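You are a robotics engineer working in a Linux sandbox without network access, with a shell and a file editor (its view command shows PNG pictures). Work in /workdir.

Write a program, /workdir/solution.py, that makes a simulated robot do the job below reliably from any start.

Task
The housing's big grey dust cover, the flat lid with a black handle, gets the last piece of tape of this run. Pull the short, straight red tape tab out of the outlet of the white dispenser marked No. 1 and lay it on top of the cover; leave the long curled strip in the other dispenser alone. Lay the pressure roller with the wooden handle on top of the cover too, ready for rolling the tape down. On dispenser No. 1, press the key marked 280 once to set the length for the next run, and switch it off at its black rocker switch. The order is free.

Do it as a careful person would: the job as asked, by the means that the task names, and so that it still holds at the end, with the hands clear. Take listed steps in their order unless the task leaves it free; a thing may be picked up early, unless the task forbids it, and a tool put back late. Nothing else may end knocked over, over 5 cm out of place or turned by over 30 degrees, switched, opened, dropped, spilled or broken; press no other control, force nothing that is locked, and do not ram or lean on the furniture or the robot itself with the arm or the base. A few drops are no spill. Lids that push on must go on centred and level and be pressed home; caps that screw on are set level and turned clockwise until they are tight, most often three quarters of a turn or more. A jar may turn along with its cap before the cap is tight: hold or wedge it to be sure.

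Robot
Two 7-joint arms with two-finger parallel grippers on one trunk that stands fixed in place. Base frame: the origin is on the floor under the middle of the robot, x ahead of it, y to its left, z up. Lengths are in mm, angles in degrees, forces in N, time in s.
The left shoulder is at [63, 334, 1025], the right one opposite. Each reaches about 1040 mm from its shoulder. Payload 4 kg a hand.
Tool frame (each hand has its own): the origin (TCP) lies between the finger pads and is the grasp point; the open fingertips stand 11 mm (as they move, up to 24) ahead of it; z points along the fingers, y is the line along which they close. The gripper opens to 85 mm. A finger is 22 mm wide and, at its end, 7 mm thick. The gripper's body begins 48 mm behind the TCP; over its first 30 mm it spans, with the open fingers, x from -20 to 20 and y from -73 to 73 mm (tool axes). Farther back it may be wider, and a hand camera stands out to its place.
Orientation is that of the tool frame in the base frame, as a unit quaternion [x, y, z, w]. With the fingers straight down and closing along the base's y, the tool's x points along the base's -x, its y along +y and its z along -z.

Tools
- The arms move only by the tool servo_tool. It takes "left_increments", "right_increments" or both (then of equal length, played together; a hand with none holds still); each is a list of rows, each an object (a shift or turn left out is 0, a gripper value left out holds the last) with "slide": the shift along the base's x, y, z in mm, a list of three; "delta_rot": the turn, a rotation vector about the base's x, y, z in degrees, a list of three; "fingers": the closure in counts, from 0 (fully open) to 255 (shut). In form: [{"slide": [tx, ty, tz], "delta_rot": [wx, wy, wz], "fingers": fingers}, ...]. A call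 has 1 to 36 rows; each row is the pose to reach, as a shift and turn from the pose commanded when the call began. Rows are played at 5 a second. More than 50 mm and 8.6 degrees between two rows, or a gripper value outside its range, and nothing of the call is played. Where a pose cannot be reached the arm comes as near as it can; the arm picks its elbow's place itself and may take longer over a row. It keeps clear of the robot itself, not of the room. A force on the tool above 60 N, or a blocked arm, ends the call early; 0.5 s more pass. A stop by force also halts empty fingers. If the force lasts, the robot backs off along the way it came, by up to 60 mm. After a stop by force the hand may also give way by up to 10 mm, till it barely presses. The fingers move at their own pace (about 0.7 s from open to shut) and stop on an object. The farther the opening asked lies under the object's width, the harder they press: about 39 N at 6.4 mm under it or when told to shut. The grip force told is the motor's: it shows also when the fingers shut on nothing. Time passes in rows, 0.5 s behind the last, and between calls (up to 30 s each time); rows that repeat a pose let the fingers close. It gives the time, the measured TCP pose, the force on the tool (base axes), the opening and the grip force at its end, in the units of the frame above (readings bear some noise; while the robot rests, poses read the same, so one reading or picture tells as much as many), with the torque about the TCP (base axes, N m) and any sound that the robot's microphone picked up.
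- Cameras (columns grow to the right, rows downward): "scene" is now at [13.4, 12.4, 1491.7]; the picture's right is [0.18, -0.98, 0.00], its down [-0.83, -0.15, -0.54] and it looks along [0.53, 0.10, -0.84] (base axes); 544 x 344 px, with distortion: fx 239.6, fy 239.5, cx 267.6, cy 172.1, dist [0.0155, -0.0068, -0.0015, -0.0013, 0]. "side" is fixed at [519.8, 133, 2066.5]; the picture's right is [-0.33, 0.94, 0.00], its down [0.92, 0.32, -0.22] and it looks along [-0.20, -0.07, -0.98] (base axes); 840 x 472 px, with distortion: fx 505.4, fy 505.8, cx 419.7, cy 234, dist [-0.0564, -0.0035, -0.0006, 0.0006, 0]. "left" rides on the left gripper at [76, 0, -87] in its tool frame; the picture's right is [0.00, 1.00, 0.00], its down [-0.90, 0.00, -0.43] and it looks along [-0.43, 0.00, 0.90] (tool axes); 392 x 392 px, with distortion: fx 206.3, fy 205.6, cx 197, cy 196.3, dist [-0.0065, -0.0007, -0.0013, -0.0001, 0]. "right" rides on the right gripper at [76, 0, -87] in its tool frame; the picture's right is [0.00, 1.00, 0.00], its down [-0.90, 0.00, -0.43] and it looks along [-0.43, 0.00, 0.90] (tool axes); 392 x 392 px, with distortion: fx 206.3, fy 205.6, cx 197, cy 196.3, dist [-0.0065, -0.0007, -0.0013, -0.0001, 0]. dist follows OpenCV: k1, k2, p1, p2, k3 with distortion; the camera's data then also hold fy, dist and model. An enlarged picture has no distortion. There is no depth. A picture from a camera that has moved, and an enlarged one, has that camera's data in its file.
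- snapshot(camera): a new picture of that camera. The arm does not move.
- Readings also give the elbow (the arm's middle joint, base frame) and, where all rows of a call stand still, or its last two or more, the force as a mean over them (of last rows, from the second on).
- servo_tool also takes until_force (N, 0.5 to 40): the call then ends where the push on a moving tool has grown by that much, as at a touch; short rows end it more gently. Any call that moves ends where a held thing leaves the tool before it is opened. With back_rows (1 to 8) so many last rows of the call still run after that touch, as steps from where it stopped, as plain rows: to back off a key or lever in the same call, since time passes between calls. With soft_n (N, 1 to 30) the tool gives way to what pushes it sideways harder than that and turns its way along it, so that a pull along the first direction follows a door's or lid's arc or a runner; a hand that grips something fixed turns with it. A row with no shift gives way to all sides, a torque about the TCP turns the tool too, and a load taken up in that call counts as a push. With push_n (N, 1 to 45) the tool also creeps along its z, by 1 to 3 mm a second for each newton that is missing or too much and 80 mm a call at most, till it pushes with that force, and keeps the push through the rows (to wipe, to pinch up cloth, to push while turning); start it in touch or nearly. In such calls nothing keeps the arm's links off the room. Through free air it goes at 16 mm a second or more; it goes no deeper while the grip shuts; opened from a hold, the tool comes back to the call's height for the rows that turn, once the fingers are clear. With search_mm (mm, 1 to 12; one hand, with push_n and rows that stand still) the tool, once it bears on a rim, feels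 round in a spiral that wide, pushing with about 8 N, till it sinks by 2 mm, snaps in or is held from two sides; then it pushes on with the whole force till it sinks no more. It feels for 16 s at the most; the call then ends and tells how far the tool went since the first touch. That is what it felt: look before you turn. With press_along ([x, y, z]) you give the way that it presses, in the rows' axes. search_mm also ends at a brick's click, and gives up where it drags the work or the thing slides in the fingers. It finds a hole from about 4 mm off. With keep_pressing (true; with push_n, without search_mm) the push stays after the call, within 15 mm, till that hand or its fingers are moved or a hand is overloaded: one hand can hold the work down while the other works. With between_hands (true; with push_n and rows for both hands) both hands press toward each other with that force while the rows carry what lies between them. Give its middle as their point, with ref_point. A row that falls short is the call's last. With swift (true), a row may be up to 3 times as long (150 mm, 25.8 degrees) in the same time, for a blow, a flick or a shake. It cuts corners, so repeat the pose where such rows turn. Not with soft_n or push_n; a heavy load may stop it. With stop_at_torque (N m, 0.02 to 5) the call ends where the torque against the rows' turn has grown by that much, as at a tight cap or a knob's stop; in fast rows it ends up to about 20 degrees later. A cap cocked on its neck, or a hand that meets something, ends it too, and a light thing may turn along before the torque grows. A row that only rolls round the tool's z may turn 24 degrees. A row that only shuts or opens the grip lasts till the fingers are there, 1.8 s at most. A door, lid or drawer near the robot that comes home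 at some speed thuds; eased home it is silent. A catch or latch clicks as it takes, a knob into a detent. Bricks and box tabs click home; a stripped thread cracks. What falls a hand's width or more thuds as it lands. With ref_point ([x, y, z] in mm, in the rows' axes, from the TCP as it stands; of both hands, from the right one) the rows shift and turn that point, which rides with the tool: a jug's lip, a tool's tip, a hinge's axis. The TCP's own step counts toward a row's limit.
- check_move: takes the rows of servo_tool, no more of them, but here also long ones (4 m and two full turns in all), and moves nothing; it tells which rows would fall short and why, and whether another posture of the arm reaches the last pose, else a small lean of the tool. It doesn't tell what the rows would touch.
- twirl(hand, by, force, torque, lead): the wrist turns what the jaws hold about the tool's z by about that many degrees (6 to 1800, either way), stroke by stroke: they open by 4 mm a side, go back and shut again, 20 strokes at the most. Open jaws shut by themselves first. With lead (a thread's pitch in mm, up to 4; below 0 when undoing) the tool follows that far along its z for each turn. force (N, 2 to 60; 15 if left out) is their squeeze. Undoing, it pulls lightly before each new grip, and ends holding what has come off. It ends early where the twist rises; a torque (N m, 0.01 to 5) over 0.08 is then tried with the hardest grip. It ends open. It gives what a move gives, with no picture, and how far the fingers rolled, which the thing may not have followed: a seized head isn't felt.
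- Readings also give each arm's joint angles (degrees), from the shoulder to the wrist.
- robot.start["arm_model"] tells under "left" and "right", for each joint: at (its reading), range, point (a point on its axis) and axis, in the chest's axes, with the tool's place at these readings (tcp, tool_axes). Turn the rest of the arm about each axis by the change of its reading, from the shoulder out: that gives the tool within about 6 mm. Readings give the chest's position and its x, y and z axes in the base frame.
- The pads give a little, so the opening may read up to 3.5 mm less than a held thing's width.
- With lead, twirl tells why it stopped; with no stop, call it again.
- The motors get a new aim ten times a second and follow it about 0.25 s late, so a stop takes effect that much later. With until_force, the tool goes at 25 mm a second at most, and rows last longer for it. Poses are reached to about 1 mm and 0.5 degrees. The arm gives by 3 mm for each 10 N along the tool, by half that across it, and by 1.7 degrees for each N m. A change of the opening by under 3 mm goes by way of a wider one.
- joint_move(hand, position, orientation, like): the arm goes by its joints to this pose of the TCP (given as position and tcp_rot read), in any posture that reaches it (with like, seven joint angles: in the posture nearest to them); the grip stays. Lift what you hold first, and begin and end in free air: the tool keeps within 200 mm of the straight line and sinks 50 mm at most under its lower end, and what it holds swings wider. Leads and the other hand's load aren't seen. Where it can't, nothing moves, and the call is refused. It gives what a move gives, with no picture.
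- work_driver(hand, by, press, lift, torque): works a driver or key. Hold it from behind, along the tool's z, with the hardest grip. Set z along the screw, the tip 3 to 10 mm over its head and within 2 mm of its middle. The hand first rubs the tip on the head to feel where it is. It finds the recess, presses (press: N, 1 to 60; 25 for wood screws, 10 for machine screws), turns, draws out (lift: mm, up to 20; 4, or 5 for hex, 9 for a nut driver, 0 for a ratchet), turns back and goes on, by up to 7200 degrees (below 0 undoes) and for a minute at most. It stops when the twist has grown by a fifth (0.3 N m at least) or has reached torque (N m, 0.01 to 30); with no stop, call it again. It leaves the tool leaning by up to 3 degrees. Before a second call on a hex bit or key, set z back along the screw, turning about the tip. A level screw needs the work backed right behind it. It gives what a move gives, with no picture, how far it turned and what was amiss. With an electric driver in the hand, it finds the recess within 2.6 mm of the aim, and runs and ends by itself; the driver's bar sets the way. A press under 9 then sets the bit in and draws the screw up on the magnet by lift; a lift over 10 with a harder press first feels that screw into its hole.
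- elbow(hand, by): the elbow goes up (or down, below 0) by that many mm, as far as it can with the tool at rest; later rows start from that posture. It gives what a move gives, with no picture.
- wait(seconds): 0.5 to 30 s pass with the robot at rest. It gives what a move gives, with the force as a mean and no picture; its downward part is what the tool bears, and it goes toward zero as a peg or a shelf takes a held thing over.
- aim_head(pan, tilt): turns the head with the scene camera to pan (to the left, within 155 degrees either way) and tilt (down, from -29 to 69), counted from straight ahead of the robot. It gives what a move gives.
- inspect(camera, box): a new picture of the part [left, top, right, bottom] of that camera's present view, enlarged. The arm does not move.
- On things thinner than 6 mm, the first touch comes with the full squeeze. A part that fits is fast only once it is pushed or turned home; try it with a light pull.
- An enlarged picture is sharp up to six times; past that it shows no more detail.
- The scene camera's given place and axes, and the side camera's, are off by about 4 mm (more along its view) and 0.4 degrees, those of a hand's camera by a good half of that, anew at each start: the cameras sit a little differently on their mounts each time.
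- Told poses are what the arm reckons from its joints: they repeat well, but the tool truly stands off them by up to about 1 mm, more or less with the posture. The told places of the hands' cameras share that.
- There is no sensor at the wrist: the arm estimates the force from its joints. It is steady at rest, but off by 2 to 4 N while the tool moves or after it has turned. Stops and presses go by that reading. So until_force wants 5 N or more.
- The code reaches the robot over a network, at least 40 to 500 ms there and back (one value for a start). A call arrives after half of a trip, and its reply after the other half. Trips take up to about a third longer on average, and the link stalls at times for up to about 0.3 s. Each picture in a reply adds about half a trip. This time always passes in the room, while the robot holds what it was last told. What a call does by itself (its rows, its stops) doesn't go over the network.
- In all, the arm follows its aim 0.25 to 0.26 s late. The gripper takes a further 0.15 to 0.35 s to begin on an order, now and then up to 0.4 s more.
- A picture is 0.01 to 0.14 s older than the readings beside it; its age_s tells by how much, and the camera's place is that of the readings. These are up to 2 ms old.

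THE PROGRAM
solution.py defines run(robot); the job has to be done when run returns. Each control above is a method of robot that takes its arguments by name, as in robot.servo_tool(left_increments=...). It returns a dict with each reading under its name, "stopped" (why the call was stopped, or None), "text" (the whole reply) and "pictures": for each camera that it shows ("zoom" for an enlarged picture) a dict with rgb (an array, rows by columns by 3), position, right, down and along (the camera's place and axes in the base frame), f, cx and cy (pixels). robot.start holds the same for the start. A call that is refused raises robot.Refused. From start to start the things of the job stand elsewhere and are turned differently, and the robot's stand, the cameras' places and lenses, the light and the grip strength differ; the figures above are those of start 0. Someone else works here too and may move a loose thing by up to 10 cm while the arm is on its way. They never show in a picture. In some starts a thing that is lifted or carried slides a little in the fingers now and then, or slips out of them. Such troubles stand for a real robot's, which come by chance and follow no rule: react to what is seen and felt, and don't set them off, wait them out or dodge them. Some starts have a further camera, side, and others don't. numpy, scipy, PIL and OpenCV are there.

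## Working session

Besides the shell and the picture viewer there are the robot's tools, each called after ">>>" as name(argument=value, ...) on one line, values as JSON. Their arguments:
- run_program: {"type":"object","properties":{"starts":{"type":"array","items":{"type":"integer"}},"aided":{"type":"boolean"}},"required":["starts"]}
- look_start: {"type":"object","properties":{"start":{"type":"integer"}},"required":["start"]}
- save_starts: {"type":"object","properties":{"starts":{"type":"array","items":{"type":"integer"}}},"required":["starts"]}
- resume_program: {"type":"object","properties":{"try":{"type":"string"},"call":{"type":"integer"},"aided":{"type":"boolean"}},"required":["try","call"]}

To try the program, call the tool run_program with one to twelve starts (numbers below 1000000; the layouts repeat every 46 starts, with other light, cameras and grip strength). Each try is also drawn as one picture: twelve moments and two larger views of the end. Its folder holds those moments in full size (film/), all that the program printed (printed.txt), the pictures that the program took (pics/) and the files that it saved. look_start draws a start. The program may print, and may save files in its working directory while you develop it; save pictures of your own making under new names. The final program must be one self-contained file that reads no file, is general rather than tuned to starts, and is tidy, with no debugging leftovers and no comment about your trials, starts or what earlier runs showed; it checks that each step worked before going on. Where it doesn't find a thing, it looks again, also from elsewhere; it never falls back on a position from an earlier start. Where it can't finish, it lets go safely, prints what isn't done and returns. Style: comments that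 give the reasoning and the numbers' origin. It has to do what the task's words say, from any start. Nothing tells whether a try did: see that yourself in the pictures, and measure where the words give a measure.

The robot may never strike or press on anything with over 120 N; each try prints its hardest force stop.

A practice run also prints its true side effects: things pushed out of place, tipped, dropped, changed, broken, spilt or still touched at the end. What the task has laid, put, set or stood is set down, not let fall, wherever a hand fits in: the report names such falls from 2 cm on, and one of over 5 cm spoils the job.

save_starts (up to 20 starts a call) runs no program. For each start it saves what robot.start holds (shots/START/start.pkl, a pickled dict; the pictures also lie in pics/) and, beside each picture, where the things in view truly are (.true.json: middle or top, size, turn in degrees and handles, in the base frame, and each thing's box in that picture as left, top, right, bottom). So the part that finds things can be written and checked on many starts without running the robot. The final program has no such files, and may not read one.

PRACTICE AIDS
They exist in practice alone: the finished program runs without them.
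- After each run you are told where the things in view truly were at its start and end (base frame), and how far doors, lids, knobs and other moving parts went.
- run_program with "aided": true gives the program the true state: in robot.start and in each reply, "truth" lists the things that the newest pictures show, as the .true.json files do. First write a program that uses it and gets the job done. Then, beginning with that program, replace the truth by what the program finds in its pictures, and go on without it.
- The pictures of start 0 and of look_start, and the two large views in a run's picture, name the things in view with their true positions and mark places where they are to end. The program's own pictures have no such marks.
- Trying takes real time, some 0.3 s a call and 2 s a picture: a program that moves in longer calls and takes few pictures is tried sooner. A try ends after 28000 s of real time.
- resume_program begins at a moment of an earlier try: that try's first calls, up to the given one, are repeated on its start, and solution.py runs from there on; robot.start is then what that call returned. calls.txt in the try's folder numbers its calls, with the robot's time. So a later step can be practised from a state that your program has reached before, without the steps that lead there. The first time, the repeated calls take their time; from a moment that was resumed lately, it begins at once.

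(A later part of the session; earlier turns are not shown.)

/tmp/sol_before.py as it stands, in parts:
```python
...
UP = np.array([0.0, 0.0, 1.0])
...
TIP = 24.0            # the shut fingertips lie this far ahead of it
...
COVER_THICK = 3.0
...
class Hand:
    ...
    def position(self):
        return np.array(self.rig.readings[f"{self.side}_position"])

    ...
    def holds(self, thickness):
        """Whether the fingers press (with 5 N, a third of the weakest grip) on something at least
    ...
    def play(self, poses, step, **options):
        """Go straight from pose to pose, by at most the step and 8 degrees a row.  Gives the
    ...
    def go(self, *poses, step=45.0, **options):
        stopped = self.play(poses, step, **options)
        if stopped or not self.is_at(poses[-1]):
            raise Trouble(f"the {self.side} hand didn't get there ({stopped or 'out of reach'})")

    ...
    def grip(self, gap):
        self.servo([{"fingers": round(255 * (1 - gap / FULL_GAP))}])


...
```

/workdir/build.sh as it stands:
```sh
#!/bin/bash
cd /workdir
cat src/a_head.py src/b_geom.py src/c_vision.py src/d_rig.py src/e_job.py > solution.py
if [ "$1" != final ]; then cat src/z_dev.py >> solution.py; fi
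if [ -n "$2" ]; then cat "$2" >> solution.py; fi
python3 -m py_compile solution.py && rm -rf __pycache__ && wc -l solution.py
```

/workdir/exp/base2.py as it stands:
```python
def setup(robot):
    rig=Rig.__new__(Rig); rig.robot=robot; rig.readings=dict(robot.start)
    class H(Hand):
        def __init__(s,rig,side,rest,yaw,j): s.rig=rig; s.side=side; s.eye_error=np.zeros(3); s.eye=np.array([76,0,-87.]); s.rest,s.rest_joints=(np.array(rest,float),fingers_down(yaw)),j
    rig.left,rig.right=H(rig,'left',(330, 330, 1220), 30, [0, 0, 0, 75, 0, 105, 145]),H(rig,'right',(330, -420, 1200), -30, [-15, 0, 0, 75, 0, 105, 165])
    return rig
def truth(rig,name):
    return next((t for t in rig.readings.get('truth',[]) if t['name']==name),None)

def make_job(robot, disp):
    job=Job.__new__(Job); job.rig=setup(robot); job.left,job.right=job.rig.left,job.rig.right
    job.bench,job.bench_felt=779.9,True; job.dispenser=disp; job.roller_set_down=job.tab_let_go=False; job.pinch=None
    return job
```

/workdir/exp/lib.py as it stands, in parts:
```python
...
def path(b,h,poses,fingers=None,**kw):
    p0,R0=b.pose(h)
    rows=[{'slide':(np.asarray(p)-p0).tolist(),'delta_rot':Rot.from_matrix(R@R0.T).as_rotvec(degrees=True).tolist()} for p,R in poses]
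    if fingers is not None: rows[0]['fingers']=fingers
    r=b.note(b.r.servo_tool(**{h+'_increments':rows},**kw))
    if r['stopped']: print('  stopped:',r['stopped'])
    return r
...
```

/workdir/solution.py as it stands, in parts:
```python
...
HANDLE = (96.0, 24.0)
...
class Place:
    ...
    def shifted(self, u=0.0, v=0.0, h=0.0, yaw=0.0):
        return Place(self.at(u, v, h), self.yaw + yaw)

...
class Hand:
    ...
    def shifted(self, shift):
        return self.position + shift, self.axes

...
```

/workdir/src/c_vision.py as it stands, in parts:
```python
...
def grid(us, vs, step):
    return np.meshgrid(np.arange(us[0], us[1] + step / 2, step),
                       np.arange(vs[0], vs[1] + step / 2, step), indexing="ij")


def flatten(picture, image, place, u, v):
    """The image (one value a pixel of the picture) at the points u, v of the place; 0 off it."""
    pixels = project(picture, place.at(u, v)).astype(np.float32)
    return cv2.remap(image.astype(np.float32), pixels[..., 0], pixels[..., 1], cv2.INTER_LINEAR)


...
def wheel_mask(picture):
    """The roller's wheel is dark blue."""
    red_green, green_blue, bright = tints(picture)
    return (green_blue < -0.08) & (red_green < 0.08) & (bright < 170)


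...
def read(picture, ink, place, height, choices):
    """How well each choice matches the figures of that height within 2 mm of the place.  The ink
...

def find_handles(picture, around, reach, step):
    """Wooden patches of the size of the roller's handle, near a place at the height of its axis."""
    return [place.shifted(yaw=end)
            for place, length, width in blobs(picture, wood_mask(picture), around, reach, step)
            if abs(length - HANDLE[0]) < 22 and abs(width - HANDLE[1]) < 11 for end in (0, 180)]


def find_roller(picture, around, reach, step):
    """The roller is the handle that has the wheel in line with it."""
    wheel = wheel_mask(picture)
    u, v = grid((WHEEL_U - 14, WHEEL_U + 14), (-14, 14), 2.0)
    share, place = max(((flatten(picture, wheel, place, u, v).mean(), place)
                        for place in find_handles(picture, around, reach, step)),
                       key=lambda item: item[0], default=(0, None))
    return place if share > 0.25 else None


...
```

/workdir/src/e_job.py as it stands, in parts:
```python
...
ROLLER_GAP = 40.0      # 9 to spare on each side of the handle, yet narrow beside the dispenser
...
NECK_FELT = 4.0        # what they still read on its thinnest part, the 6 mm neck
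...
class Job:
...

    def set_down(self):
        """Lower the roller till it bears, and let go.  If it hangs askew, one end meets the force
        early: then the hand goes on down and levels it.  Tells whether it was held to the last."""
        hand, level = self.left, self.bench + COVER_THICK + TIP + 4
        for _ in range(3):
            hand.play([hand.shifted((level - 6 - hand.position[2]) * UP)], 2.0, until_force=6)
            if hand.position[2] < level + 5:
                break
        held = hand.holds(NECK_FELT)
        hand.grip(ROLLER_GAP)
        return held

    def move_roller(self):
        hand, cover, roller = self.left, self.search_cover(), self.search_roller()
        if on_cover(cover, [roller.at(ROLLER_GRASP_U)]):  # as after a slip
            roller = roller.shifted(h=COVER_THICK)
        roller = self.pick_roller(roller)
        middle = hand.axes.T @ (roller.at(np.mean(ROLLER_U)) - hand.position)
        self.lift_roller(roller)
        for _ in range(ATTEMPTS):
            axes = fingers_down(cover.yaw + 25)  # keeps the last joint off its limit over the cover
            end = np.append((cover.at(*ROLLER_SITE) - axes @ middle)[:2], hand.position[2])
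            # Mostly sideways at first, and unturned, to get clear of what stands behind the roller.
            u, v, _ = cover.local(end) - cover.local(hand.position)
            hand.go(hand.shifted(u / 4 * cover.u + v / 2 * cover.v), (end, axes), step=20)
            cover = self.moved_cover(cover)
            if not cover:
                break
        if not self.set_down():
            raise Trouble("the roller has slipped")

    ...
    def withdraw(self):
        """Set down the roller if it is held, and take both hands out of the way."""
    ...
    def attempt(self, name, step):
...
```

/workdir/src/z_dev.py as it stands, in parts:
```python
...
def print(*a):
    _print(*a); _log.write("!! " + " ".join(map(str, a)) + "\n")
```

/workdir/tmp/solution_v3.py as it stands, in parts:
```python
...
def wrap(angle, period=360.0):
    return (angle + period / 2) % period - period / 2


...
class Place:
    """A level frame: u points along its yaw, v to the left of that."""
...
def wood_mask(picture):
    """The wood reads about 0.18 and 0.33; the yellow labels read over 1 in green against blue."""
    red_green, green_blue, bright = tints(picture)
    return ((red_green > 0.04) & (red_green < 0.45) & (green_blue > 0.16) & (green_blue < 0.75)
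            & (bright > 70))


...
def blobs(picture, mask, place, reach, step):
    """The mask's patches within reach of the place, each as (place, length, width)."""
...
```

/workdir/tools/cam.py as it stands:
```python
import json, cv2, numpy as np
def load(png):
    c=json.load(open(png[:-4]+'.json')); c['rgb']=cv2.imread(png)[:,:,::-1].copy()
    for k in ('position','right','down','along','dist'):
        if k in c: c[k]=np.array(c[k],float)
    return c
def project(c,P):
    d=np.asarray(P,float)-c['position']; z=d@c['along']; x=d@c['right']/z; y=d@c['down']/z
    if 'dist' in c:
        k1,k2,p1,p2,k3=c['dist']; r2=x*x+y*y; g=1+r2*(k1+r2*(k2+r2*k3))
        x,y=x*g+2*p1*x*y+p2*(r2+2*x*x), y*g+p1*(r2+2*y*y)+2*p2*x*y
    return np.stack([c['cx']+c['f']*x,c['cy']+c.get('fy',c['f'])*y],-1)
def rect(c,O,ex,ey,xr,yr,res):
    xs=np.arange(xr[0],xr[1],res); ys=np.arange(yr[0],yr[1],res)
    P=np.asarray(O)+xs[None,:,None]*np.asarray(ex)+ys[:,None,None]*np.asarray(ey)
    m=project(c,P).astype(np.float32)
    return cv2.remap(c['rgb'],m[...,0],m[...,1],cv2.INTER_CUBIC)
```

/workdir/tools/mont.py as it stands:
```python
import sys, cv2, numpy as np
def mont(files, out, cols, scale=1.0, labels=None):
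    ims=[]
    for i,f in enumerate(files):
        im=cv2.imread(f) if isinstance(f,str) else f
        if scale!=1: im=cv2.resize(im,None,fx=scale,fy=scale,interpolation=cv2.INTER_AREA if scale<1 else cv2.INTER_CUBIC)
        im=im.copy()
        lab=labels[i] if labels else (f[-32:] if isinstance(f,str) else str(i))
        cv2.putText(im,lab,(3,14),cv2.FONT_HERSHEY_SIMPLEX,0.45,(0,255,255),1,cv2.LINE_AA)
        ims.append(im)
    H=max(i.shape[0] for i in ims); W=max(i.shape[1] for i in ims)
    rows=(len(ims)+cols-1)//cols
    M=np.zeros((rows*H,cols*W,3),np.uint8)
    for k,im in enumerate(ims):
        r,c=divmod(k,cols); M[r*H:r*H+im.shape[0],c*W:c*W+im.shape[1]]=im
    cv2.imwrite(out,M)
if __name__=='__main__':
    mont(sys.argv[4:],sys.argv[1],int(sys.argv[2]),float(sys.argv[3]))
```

```bash
cd /workdir && ls runs/037_start934/pics/*_left.png | head -8; F=$(ls runs/037_start934/pics/*_left.png | sed -n 2,5p); python3 tools/mont.py /tmp/m.png 4 1.0 $F; cat > /tmp/a.py <<'EOF'
import sys, glob
sys.path.insert(0,'tools'); sys.path.insert(0,'.')
from cam import load
import importlib.util, numpy as np
spec=importlib.util.spec_from_file_location('s','tmp/solution_v3.py'); s=importlib.util.module_from_spec(spec); spec.loader.exec_module(s)
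fs=sorted(glob.glob('runs/037_start934/pics/*_left.png'))[1:5]
around=s.Place((540,-60,792),180)
for f in fs:
    p=load(f)
    print(f, np.round(p['position']))
    for pl,l,w in s.blobs(p,s.wood_mask(p),around,100,1.0):
        print('   ',np.round(pl.origin,1),round(pl.yaw,1),round(l,1),round(w,1))
EOF
python3 /tmp/a.py
```

```text
runs/037_start934/pics/000_left.png
runs/037_start934/pics/059_left.png
runs/037_start934/pics/065_left.png
runs/037_start934/pics/067_left.png
runs/037_start934/pics/072_left.png
runs/037_start934/pics/074_left.png
runs/037_start934/pics/080_left.png
runs/037_start934/pics/082_left.png
runs/037_start934/pics/059_left.png [ 413.  -55. 1083.]
    [537.3 -59.1 792. ] -2.5 112.4 26.7
runs/037_start934/pics/065_left.png [418. -54. 943.]
    [542.3 -59.7 792. ] -2.3 122.2 26.9
runs/037_start934/pics/067_left.png [ 419.  -54. 1084.]
    [537.4 -59.8 792. ] -2.5 112.2 26.6
runs/037_start934/pics/072_left.png [417. -56. 943.]
    [542.5 -59.8 792. ] -2.4 122.3 26.6
```

View /tmp/m.png

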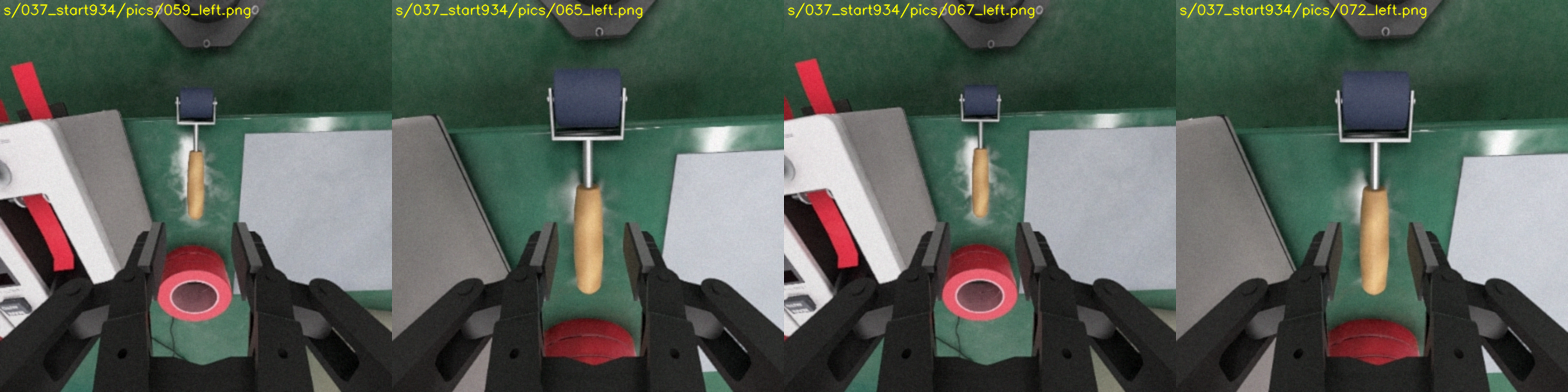

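```bash
cd /workdir && cat > /tmp/b.py <<'EOF'
import sys, glob, re
sys.path.insert(0,'tools'); sys.path.insert(0,'.')
from cam import load
import importlib.util, numpy as np
spec=importlib.util.spec_from_file_location('s','tmp/solution_v3.py'); s=importlib.util.module_from_spec(spec); spec.loader.exec_module(s)
rows=[]
for d in sorted(glob.glob('runs/0[23]*_start*')):
    if int(d[5:8])<26: continue
    fs=sorted(glob.glob(d+'/pics/*_left.png'))[1:]
    ps=[load(f) for f in fs]
    for a,b in zip(ps,ps[1:]):
        if a['position'][2]>1050 and 900<b['position'][2]<980:
            around=s.Place((*a['position'][:2],792),0)
            def big(p,c,r):
                bl=[x for x in s.blobs(p,s.wood_mask(p),c,r,1.0) if x[1]>60 and 12<x[2]<40]
                return min(bl,key=lambda x:np.linalg.norm(x[0].origin-c.origin)) if bl else None
            h=big(a,around,220)
            if not h: continue
            l=big(b,h[0],100)
            if not l: print(d,'none'); continue
            rows.append((d[5:],h[1],h[2],l[1],l[2],np.linalg.norm(h[0].origin-l[0].origin),abs(s.wrap(h[0].yaw-l[0].yaw,180))))
            break
rows.sort(key=lambda r:-r[3])
for r in rows[:10]+rows[-4:]: print(r[0],*[f'{x:6.1f}' for x in r[1:]])
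A=np.array([r[1:] for r in rows]); print(len(A)); 
ok=A[:,4]<15
print(A[ok].min(0).round(1),A[ok].max(0).round(1)); print(np.sort(A[:,4]).round(1))
EOF
python3 /tmp/b.py
```

```text
037_start934  112.4   26.8  122.0   26.2    4.5    0.3
028_start21  109.9   24.7  117.0   26.0    3.0    0.1
028_start22  109.0   24.8  116.0   25.0    1.5    0.0
036_start42  109.3   24.7  115.1   25.5    2.2    0.7
037_start933  108.2   24.1  115.0   25.0    2.2    0.3
027_start63  106.3   24.9  114.7   24.0   34.2   11.0
030_start29  108.0   26.1  114.0   26.6    2.7    0.3
028_start23  107.0   24.4  114.0   25.1    2.7    0.3
031_start33  108.0   25.2  113.1   25.3    2.0    0.6
029_start23  107.0   25.0  113.0   26.0    2.0    0.4
037_start931  105.0   25.0  106.0   25.0    0.5    0.3
027_start5  104.0   25.1  105.4   27.5   67.6   31.2
037_start923  106.0   26.1  104.3   28.5   60.4   28.1
031_start37  107.2   26.3   98.7   23.7   71.7   33.6
43
[104.3  24.1 106.   24.    0.5   0. ] [112.4  27.4 122.   27.    4.5   0.7]
[ 0.5  0.5  0.7  1.   1.1  1.2  1.3  1.3  1.4  1.4  1.5  1.5  1.5  1.5
  1.6  1.8  2.   2.   2.   2.   2.   2.   2.1  2.2  2.2  2.2  2.3  2.4
  2.5  2.5  2.7  2.7  2.7  3.   3.   3.2  3.8  4.5 34.2 35.  60.4 67.6
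 71.7]
```

```bash
cd /workdir && python3 - <<'EOF'
p='src/c_vision.py'; t=open(p).read()
old=t[t.index('def find_handles'):t.index('def find_roller')]
new='''def find_handles(picture, around, reach, step):
    """Wooden patches of the size of the roller's handle, near a place at the height of its axis.
    At a slant the handle looks longer: by its thickness, and as much again if one end is raised,
    as it is when the wheel hangs over the bench's edge."""
    return [place.shifted(yaw=end)
            for place, length, width in blobs(picture, wood_mask(picture), around, reach, step)
            if -HANDLE[1] < length - HANDLE[0] < 2 * HANDLE[1] and abs(width - HANDLE[1]) < 11
            for end in (0, 180)]


'''
open(p,'w').write(t.replace(old,new))
EOF
./build.sh final; ls shots | wc -l; cat > /tmp/c.py <<'EOF'
import sys, glob, json
sys.path.insert(0,'tools')
from cam import load
import importlib.util, numpy as np
from multiprocessing import Pool
def mod(n,p):
    spec=importlib.util.spec_from_file_location(n,p); s=importlib.util.module_from_spec(spec); spec.loader.exec_module(s); return s
old,new=mod('o','tmp/solution_v3.py'),mod('n','solution.py')
def one(f):
    p=load(f); r=[]
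    for s in (old,new):
        ahead=s.Place((500,100,792),0)
        r.append(s.find_roller(p,ahead,750,2.5))
    a,b=r
    same=(a is None and b is None) or (a is not None and b is not None and np.allclose(a.origin,b.origin) and abs(a.yaw-b.yaw)<1e-6)
    m=None
    if b is not None:
        u,v=new.grid((96,124),(-14,14),2.0)
        sh=new.flatten(p,new.wheel_mask(p),b,u,v).mean()
        bl=min(new.blobs(p,new.wood_mask(p),ahead,750,2.5),key=lambda x:np.linalg.norm(x[0].origin-b.origin))
        m=(sh,bl[1],bl[2])
    return f,same,a is not None,None if b is None else np.round(b.origin),m
fs=sorted(glob.glob('shots/*/pics/*scene.png'))+[f for d in glob.glob('runs/03[0167]_*')+glob.glob('runs/028_*') for f in sorted(glob.glob(d+'/pics/*scene.png'))[1:]]
with Pool(8) as P: R=P.map(one,fs)
print(len(R),'found',sum(r[3] is not None for r in R),'differ',[(r[0],r[2],r[3]) for r in R if not r[1]])
M=np.array([r[4] for r in R if r[4]]); print(np.percentile(M,[0,2,50,98,100],axis=0).round(2))
EOF
python3 /tmp/c.py; for s in 920 926 928 923; do echo "-- $s"; diff <(cut -d' ' -f4- runs/036_start39/calls.txt) <(cut -d' ' -f4- runs/037_start$s/calls.txt) | tr '\n' ' ' | cut -c1-330; echo; done; python3 tools/mont.py /tmp/m.png 4 0.8 $(ls runs/037_start920/pics/*_left.png | sed -n 4,7p) $(ls runs/037_start928/pics/*_left.png | sed -n 4,7p)
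```

```text
1079 solution.py
20
471 found 438 differ [('runs/037_start926/pics/005_scene.png', False, array([ 402., -105.,  792.])), ('runs/037_start926/pics/054_scene.png', False, array([ 401., -105.,  792.])), ('runs/037_start926/pics/056_scene.png', False, array([ 403., -105.,  792.]))]
[[  0.29  77.04  20.94]
 [  0.78  98.39  22.19]
 [  0.89 110.14  27.06]
 [  1.   117.49  30.22]
 [  1.   122.49  34.17]]
-- 920
64a65,90 > servo_tool > wait > servo_tool > joint_move > aim_head > snapshot > aim_head > snapshot > servo_tool > servo_tool > snapshot > servo_tool > servo_tool > servo_tool > snapshot > servo_tool > servo_tool > snapshot > servo_tool > snapshot > servo_tool > aim_head > snapshot > servo_tool > servo_tool > servo_tool 

-- 926
46a47,50 > aim_head > snapshot > aim_head > snapshot 

-- 928
64a65,90 > servo_tool > wait > servo_tool > joint_move > aim_head > snapshot > aim_head > snapshot > servo_tool > servo_tool > snapshot > servo_tool > servo_tool > servo_tool > snapshot > servo_tool > servo_tool > snapshot > servo_tool > snapshot > servo_tool > aim_head > snapshot > servo_tool > servo_tool > servo_tool 

-- 923
54a55,60 > snapshot > servo_tool > servo_tool > servo_tool > snapshot > servo_tool 
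```

View /tmp/m.png

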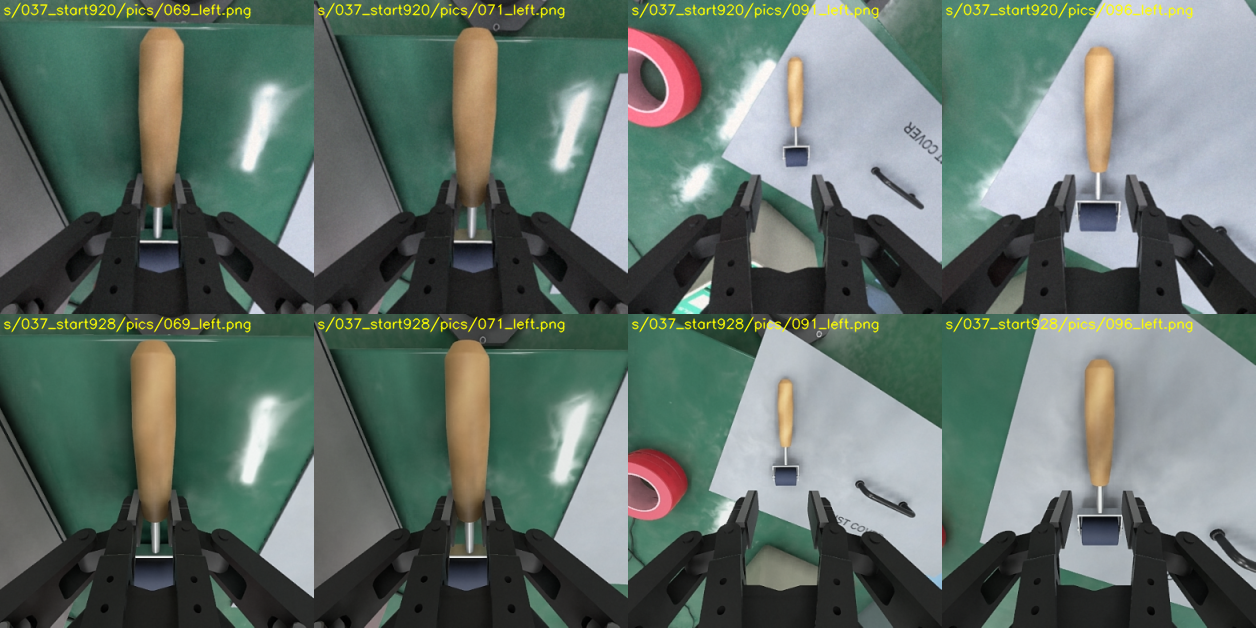

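```bash
cd /workdir && for s in 920 928 921; do sed -n 57,68p runs/037_start$s/calls.txt | tr '\n' ';'; echo; done; python3 - <<'EOF'
from PIL import Image
import glob
ims=[]
for s in (920,928):
    fs=sorted(glob.glob(f'runs/037_start{s}/pics/*_scene.png'))
    fs=[f for f in fs if int(f.split('/')[-1][:3])>71][:2]
    print(fs)
    ims+= [Image.open(fs[0]).convert('RGB').crop((240,90,440,250)).resize((400,320),Image.BICUBIC), Image.open(fs[1]).convert('RGB').crop((120,90,320,250)).resize((400,320),Image.BICUBIC)]
M=Image.new('RGB',(1600,320))
for i,im in enumerate(ims): M.paste(im,(i*400,0))
M.save('/tmp/m.png')
EOF
```

```text
57 95.4 s servo_tool;58 95.6 s snapshot;59 98.9 s servo_tool;60 100.4 s aim_head;61 100.6 s snapshot;62 101.6 s servo_tool;63 103.9 s servo_tool;64 105.3 s servo_tool;65 106.8 s servo_tool;66 108.5 s wait;67 110.1 s servo_tool;68 112.9 s joint_move;
57 99.3 s servo_tool;58 99.5 s snapshot;59 102.7 s servo_tool;60 104.3 s aim_head;61 104.6 s snapshot;62 105.7 s servo_tool;63 108.0 s servo_tool;64 109.3 s servo_tool;65 110.9 s servo_tool;66 112.6 s wait;67 114.3 s servo_tool;68 116.6 s joint_move;
57 90.1 s servo_tool;58 90.2 s snapshot;59 93.0 s servo_tool;60 94.4 s aim_head;61 94.5 s snapshot;62 99.1 s servo_tool;63 100.7 s servo_tool;64 102.6 s servo_tool;65 104.9 s joint_move;66 106.3 s aim_head;67 106.4 s snapshot;68 107.8 s aim_head;
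['runs/037_start920/pics/075_scene.png', 'runs/037_start920/pics/086_scene.png']
['runs/037_start928/pics/075_scene.png', 'runs/037_start928/pics/086_scene.png']
```

View /tmp/m.png

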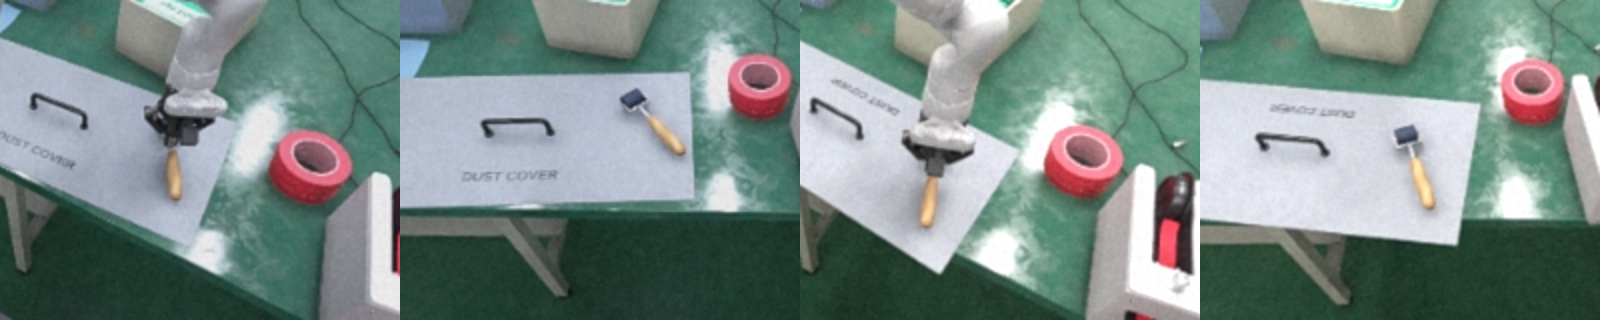

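```bash
cd /workdir && cp solution.py tmp/solution_v4.py && cat > solution.py <<'EOF'
def show(robot, tag, r0):
    r = robot.snapshot(camera="scene")
    t = [t for t in r.get("truth", []) if t["name"] == "pressure roller"]
    print(tag, r0.get("clock"), r0.get("left_position"), r0.get("left_contact_force"), r0.get("left_finger_gap"), r0.get("left_grip_force"), r0.get("stopped"), r0.get("heard"), t and (t[0]["centre"], t[0]["yaw"], t[0]["tilt"]))
def run(robot):
    show(robot, "start", robot.start)
    for k in range(2):
        show(robot, "wait", robot.wait(seconds=1.5))
    for k in range(4):
        r = robot.servo_tool(left_increments=[{"slide": [0, 0, -2 * i]} for i in range(1, 4)], until_force=6)
        show(robot, "down", r)
EOF
```

```text
(no output)
```

>>> resume_program(try="037_start920", call=61, aided=true)

```text
start 920: the program ran to its end; ended at 112 s after 13 calls; force stops 0; side effects: roller is still touched; picture: runs/038_start920/film.png
truly, at the start (base frame, mm): tape tab middle [361.0, -259.0, 859.0], its own corners [[330.0, -253.0, 856.0], [333.0, -273.0, 856.0], [392.0, -265.0, 860.0], [389.0, -245.0, 860.0]], 100% lying open; dust cover middle [556.0, 357.0, 806.0], turned -87.0 degrees; pressure roller middle [482.0, -105.0, 793.0], turned 0.0 degrees; first dispenser short length key middle [475.0, -302.0, 936.0], slid to -0.0 (shut 0.0, open 2.0); first dispenser power switch middle [412.0, -311.0, 939.0], turned to 7.0 degrees (shut -7.0, open 7.0); first dispenser roller knob middle [408.0, -253.0, 946.0], turned to 70.0 degrees (shut -70.0, open 70.0); first dispenser feed key middle [437.0, -307.0, 936.0], slid to -0.0 (shut 0.0, open 2.0); first dispenser tab length key middle [456.0, -305.0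, 936.0], slid to -0.0 (shut 0.0, open 2.0); first dispenser long length key middle [494.0, -300.0, 936.0], slid to -0.0 (shut 0.0, open 2.0); second dispenser roller knob middle [426.0, -393.0, 946.0], turned to 70.0 degrees (shut -70.0, open 70.0); first dispenser mode switch middle [548.0, -293.0, 939.0], turned to -7.0 degrees (shut -7.0, open 7.0); first dispenser reel hub middle [565.0, -238.0, 910.0], turned to 0.0 degrees (shut 0.0, open 360.0); second dispenser power switch middle [430.0, -451.0, 939.0], turned to 7.0 degrees (shut -7.0, open 7.0); second dispenser feed key middle [455.0, -447.0, 936.0], slid to -0.0 (shut 0.0, open 2.0); first tape dispenser middle [483.0, -259.0, 857.0], turned -82.0 degrees; second dispenser tab length key middle [474.0, -445.0, 936.0], slid to -0.0 (shut 0.0, open 2.0)
truly, at the end (base frame, mm): tape tab middle [361.0, -259.0, 859.0], its own corners [[330.0, -253.0, 856.0], [333.0, -273.0, 856.0], [392.0, -265.0, 860.0], [389.0, -245.0, 860.0]], 100% lying open; dust cover middle [556.0, 357.0, 806.0], turned -87.0 degrees; pressure roller middle [560.0, 105.0, 796.0], turned 26.0 degrees; first dispenser short length key middle [475.0, -302.0, 936.0], slid to -0.0 (shut 0.0, open 2.0); first dispenser power switch middle [412.0, -311.0, 939.0], turned to -7.0 degrees (shut -7.0, open 7.0); pressure roller wheel middle [632.0, 141.0, 801.0], turned to 18.3 degrees (shut 0.0, open 360.0); tape roll middle [665.0, -117.0, 830.0], turned -10.0 degrees; tape roll middle [666.0, -119.0, 810.0], turned -50.0 degrees; tape roll middle [665.0, -121.0, 790.0], turned -90.0 degrees; second dispenser roller knob middle [426.0, -393.0, 946.0], turned to 70.0 degrees (shut -70.0, open 70.0); second dispenser power switch middle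 [430.0, -451.0, 939.0], turned to 7.0 degrees (shut -7.0, open 7.0); second dispenser feed key middle [455.0, -447.0, 936.0], slid to -0.0 (shut 0.0, open 2.0); second dispenser tab length key middle [474.0, -445.0, 936.0], slid to -0.0 (shut 0.0, open 2.0); first dispenser feed key middle [437.0, -307.0, 936.0], slid to -0.0 (shut 0.0, open 2.0); second dispenser short length key middle [493.0, -442.0, 936.0], slid to -0.0 (shut 0.0, open 2.0); first dispenser roller knob middle [408.0, -253.0, 946.0], turned to 70.0 degrees (shut -70.0, open 70.0)
truly, parts that move: first dispenser short length key slides from 0 (shut) to 2 (open) mm: -0 at the start, -0 to -0 on the way, -0 at the end; first dispenser power switch turns from -7 (shut) to 7 (open) degrees: 7 at the start, -7 to 7 on the way, -7 at the end; first dispenser roller knob turns from -70 (shut) to 70 (open) degrees: 70 at the start, 70 to 70 on the way, 70 at the end; first dispenser feed key slides from 0 (shut) to 2 (open) mm: -0 at the start, -0 to -0 on the way, -0 at the end; first dispenser tab length key slides from 0 (shut) to 2 (open) mm: -0 at the start, -0 to -0 on the way, -0 at the end; first dispenser long length key slides from 0 (shut) to 2 (open) mm: -0 at the start, -0 to -0 on the way, -0 at the end; second dispenser roller knob turns from -70 (shut) to 70 (open) degrees: 70 at the start, 70 to 70 on the way, 70 at the end; first dispenser mode switch turns from -7 (shut) to 7 (open) degrees: -7 at the start, -7 to -7 on the way, -7 at the end
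start 100.6 [574.4, 123.5, 840.5] [1.6, 1.1, -0.7] 0.0 35.3 None None ([560.0, 105.0, 797.0], 26.0, 1)
wait 103.1 [574.4, 123.5, 840.4] [2.6, 1.2, -0.3] 0.0 35.9 None None ([560.0, 105.0, 797.0], 26.0, 1)
wait 105.6 [574.4, 123.5, 840.4] [2.9, 0.5, 0.2] 0.0 35.6 None None ([560.0, 105.0, 797.0], 26.0, 1)
down 106.7 [574.3, 123.5, 840.2] [-2.7, 0.6, -1.5] 0.0 35.5 stopped in row 1 (left hand): the held thing left the tool; the commanded pose is now the measured one None ([560.0, 105.0, 797.0], 26.0, 1)
down 108.3 [574.6, 123.4, 834.3] [0.1, 2.4, 0.9] 0.0 35.5 None None ([560.0, 105.0, 797.0], 26.0, 1)
down 109.8 [574.5, 123.9, 830.2] [-1.8, 0.0, 2.2] 0.0 35.0 None None ([560.0, 105.0, 796.0], 26.0, 0)
down 111.4 [574.5, 123.8, 830.3] [0.3, 0.9, 0.3] 0.0 35.8 stopped in row 3 (left hand): the force on the tool changed by as much as was asked; the commanded pose now lies on the row's line, as far along as the tool got None ([560.0, 105.0, 796.0], 26.0, 1)
```

```bash
cd /workdir && python3 - <<'EOF'
p='src/e_job.py'; t=open(p).read()
old=t[t.index('    def set_down(self):'):t.index('    def move_roller(self):')]
new='''    def set_down(self):
        """Lower the roller till it bears, and let go.  If it hangs askew, one end meets the force
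        early: then the hand goes on down and levels it.  Empty fingers stay up, since a slipped
        roller lies under them.  Tells whether it was held to the last."""
        hand, level = self.left, self.bench + COVER_THICK + TIP + 4
        for _ in range(3):
            if hand.position[2] < level + 5 or not hand.holds(NECK_FELT):
                break
            hand.play([hand.shifted((level - 6 - hand.position[2]) * UP)], 2.0, until_force=6)
        held = hand.holds(NECK_FELT)
        hand.grip(ROLLER_GAP)
        return held

'''
open(p,'w').write(t.replace(old,new))
EOF
cat exp/base2.py > exp/e90.py; cat >> exp/e90.py <<'EOF'

def run(robot):
    job = make_job(robot, Place((461.6, -303.9, 933.9), 8))
    print("held", job.set_down(), job.left.position, job.left.gap)
    job.withdraw()
    print(job.attempt("lay the roller", job.lay_roller), job.left.position)
EOF
./build.sh final exp/e90.py
```

```text
1099 solution.py
```

>>> resume_program(try="037_start920", call=61)

```text
start 920: the program ran to its end; ended at 149 s after 31 calls; force stops 0; side effects: none; picture: runs/039_start920/film.png
truly, at the start (base frame, mm): tape tab middle [361.0, -259.0, 859.0], its own corners [[330.0, -253.0, 856.0], [333.0, -273.0, 856.0], [392.0, -265.0, 860.0], [389.0, -245.0, 860.0]], 100% lying open; dust cover middle [556.0, 357.0, 806.0], turned -87.0 degrees; pressure roller middle [482.0, -105.0, 793.0], turned 0.0 degrees; first dispenser short length key middle [475.0, -302.0, 936.0], slid to -0.0 (shut 0.0, open 2.0); first dispenser power switch middle [412.0, -311.0, 939.0], turned to 7.0 degrees (shut -7.0, open 7.0); first dispenser roller knob middle [408.0, -253.0, 946.0], turned to 70.0 degrees (shut -70.0, open 70.0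); first dispenser feed key middle [437.0, -307.0, 936.0], slid to -0.0 (shut 0.0, open 2.0); first dispenser tab length key middle [456.0, -305.0, 936.0], slid to -0.0 (shut 0.0, open 2.0); first dispenser long length key middle [494.0, -300.0, 936.0], slid to -0.0 (shut 0.0, open 2.0); second dispenser roller knob middle [426.0, -393.0, 946.0], turned to 70.0 degrees (shut -70.0, open 70.0); first dispenser mode switch middle [548.0, -293.0, 939.0], turned to -7.0 degrees (shut -7.0, open 7.0); first dispenser reel hub middle [565.0, -238.0, 910.0], turned to 0.0 degrees (shut 0.0, open 360.0); second dispenser power switch middle [430.0, -451.0, 939.0], turned to 7.0 degrees (shut -7.0, open 7.0); second dispenser feed key middle [455.0, -447.0, 936.0], slid to -0.0 (shut 0.0, open 2.0); first tape dispenser middle [483.0, -259.0, 857.0], turned -82.0 degrees; second dispenser tab length key middle [474.0, -445.0, 936.0], slid to -0.0 (shut 0.0, open 2.0)
truly, at the end (base frame, mm): tape tab middle [361.0, -259.0, 859.0], its own corners [[330.0, -253.0, 856.0], [333.0, -273.0, 856.0], [392.0, -265.0, 860.0], [389.0, -245.0, 860.0]], 100% lying open; dust cover middle [556.0, 357.0, 806.0], turned -87.0 degrees; pressure roller middle [564.0, 115.0, 797.0], turned 26.0 degrees; first dispenser short length key middle [475.0, -302.0, 936.0], slid to -0.0 (shut 0.0, open 2.0); first dispenser power switch middle [412.0, -311.0, 939.0], turned to -7.0 degrees (shut -7.0, open 7.0); second dispenser roller knob middle [426.0, -393.0, 946.0], turned to 70.0 degrees (shut -70.0, open 70.0); second dispenser power switch middle [430.0, -451.0, 939.0], turned to 7.0 degrees (shut -7.0, open 7.0); second dispenser feed key middle [455.0, -447.0, 936.0], slid to -0.0 (shut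 0.0, open 2.0); second dispenser tab length key middle [474.0, -445.0, 936.0], slid to -0.0 (shut 0.0, open 2.0); first dispenser feed key middle [437.0, -307.0, 936.0], slid to -0.0 (shut 0.0, open 2.0); second dispenser short length key middle [493.0, -442.0, 936.0], slid to -0.0 (shut 0.0, open 2.0); first dispenser roller knob middle [408.0, -253.0, 946.0], turned to 70.0 degrees (shut -70.0, open 70.0); first dispenser tab length key middle [456.0, -305.0, 936.0], slid to -0.0 (shut 0.0, open 2.0); second dispenser long length key middle [512.0, -440.0, 936.0], slid to -0.0 (shut 0.0, open 2.0); first dispenser long length key middle [494.0, -300.0, 936.0], slid to -0.0 (shut 0.0, open 2.0); second dispenser mode switch middle [566.0, -433.0, 939.0], turned to -7.0 degrees (shut -7.0, open 7.0)
truly, parts that move: first dispenser short length key slides from 0 (shut) to 2 (open) mm: -0 at the start, -0 to -0 on the way, -0 at the end; first dispenser power switch turns from -7 (shut) to 7 (open) degrees: 7 at the start, -7 to 7 on the way, -7 at the end; first dispenser roller knob turns from -70 (shut) to 70 (open) degrees: 70 at the start, 70 to 70 on the way, 70 at the end; first dispenser feed key slides from 0 (shut) to 2 (open) mm: -0 at the start, -0 to -0 on the way, -0 at the end; first dispenser tab length key slides from 0 (shut) to 2 (open) mm: -0 at the start, -0 to -0 on the way, -0 at the end; first dispenser long length key slides from 0 (shut) to 2 (open) mm: -0 at the start, -0 to -0 on the way, -0 at the end; second dispenser roller knob turns from -70 (shut) to 70 (open) degrees: 70 at the start, 70 to 70 on the way, 70 at the end; first dispenser mode switch turns from -7 (shut) to 7 (open) degrees: -7 at the start, -7 to -7 on the way, -7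 at the end
held False [574.4 123.5 840.4] 40.0
True [ 330.   330.1 1220. ]
```

```bash
cd /workdir && ./build.sh final && cp solution.py tmp/solution_v5.py && diff tmp/solution_v3.py solution.py; awk 'length>100' solution.py | wc -l
```

```text
1080 solution.py
376c376,378
<     """Wooden patches of the size of the roller's handle, near a place at the height of its axis."""
---
>     """Wooden patches of the size of the roller's handle, near a place at the height of its axis.
>     At a slant the handle looks longer: by its thickness, and as much again if one end is raised,
>     as it is when the wheel hangs over the bench's edge."""
379c381,382
<             if abs(length - HANDLE[0]) < 22 and abs(width - HANDLE[1]) < 11 for end in (0, 180)]
---
>             if -HANDLE[1] < length - HANDLE[0] < 2 * HANDLE[1] and abs(width - HANDLE[1]) < 11
>             for end in (0, 180)]
910c913,914
<         early: then the hand goes on down and levels it.  Tells whether it was held to the last."""
---
>         early: then the hand goes on down and levels it.  Empty fingers stay up, since a slipped
>         roller lies under them.  Tells whether it was held to the last."""
913,914c917
<             hand.play([hand.shifted((level - 6 - hand.position[2]) * UP)], 2.0, until_force=6)
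<             if hand.position[2] < level + 5:
---
>             if hand.position[2] < level + 5 or not hand.holds(NECK_FELT):
915a919
>             hand.play([hand.shifted((level - 6 - hand.position[2]) * UP)], 2.0, until_force=6)
0
```

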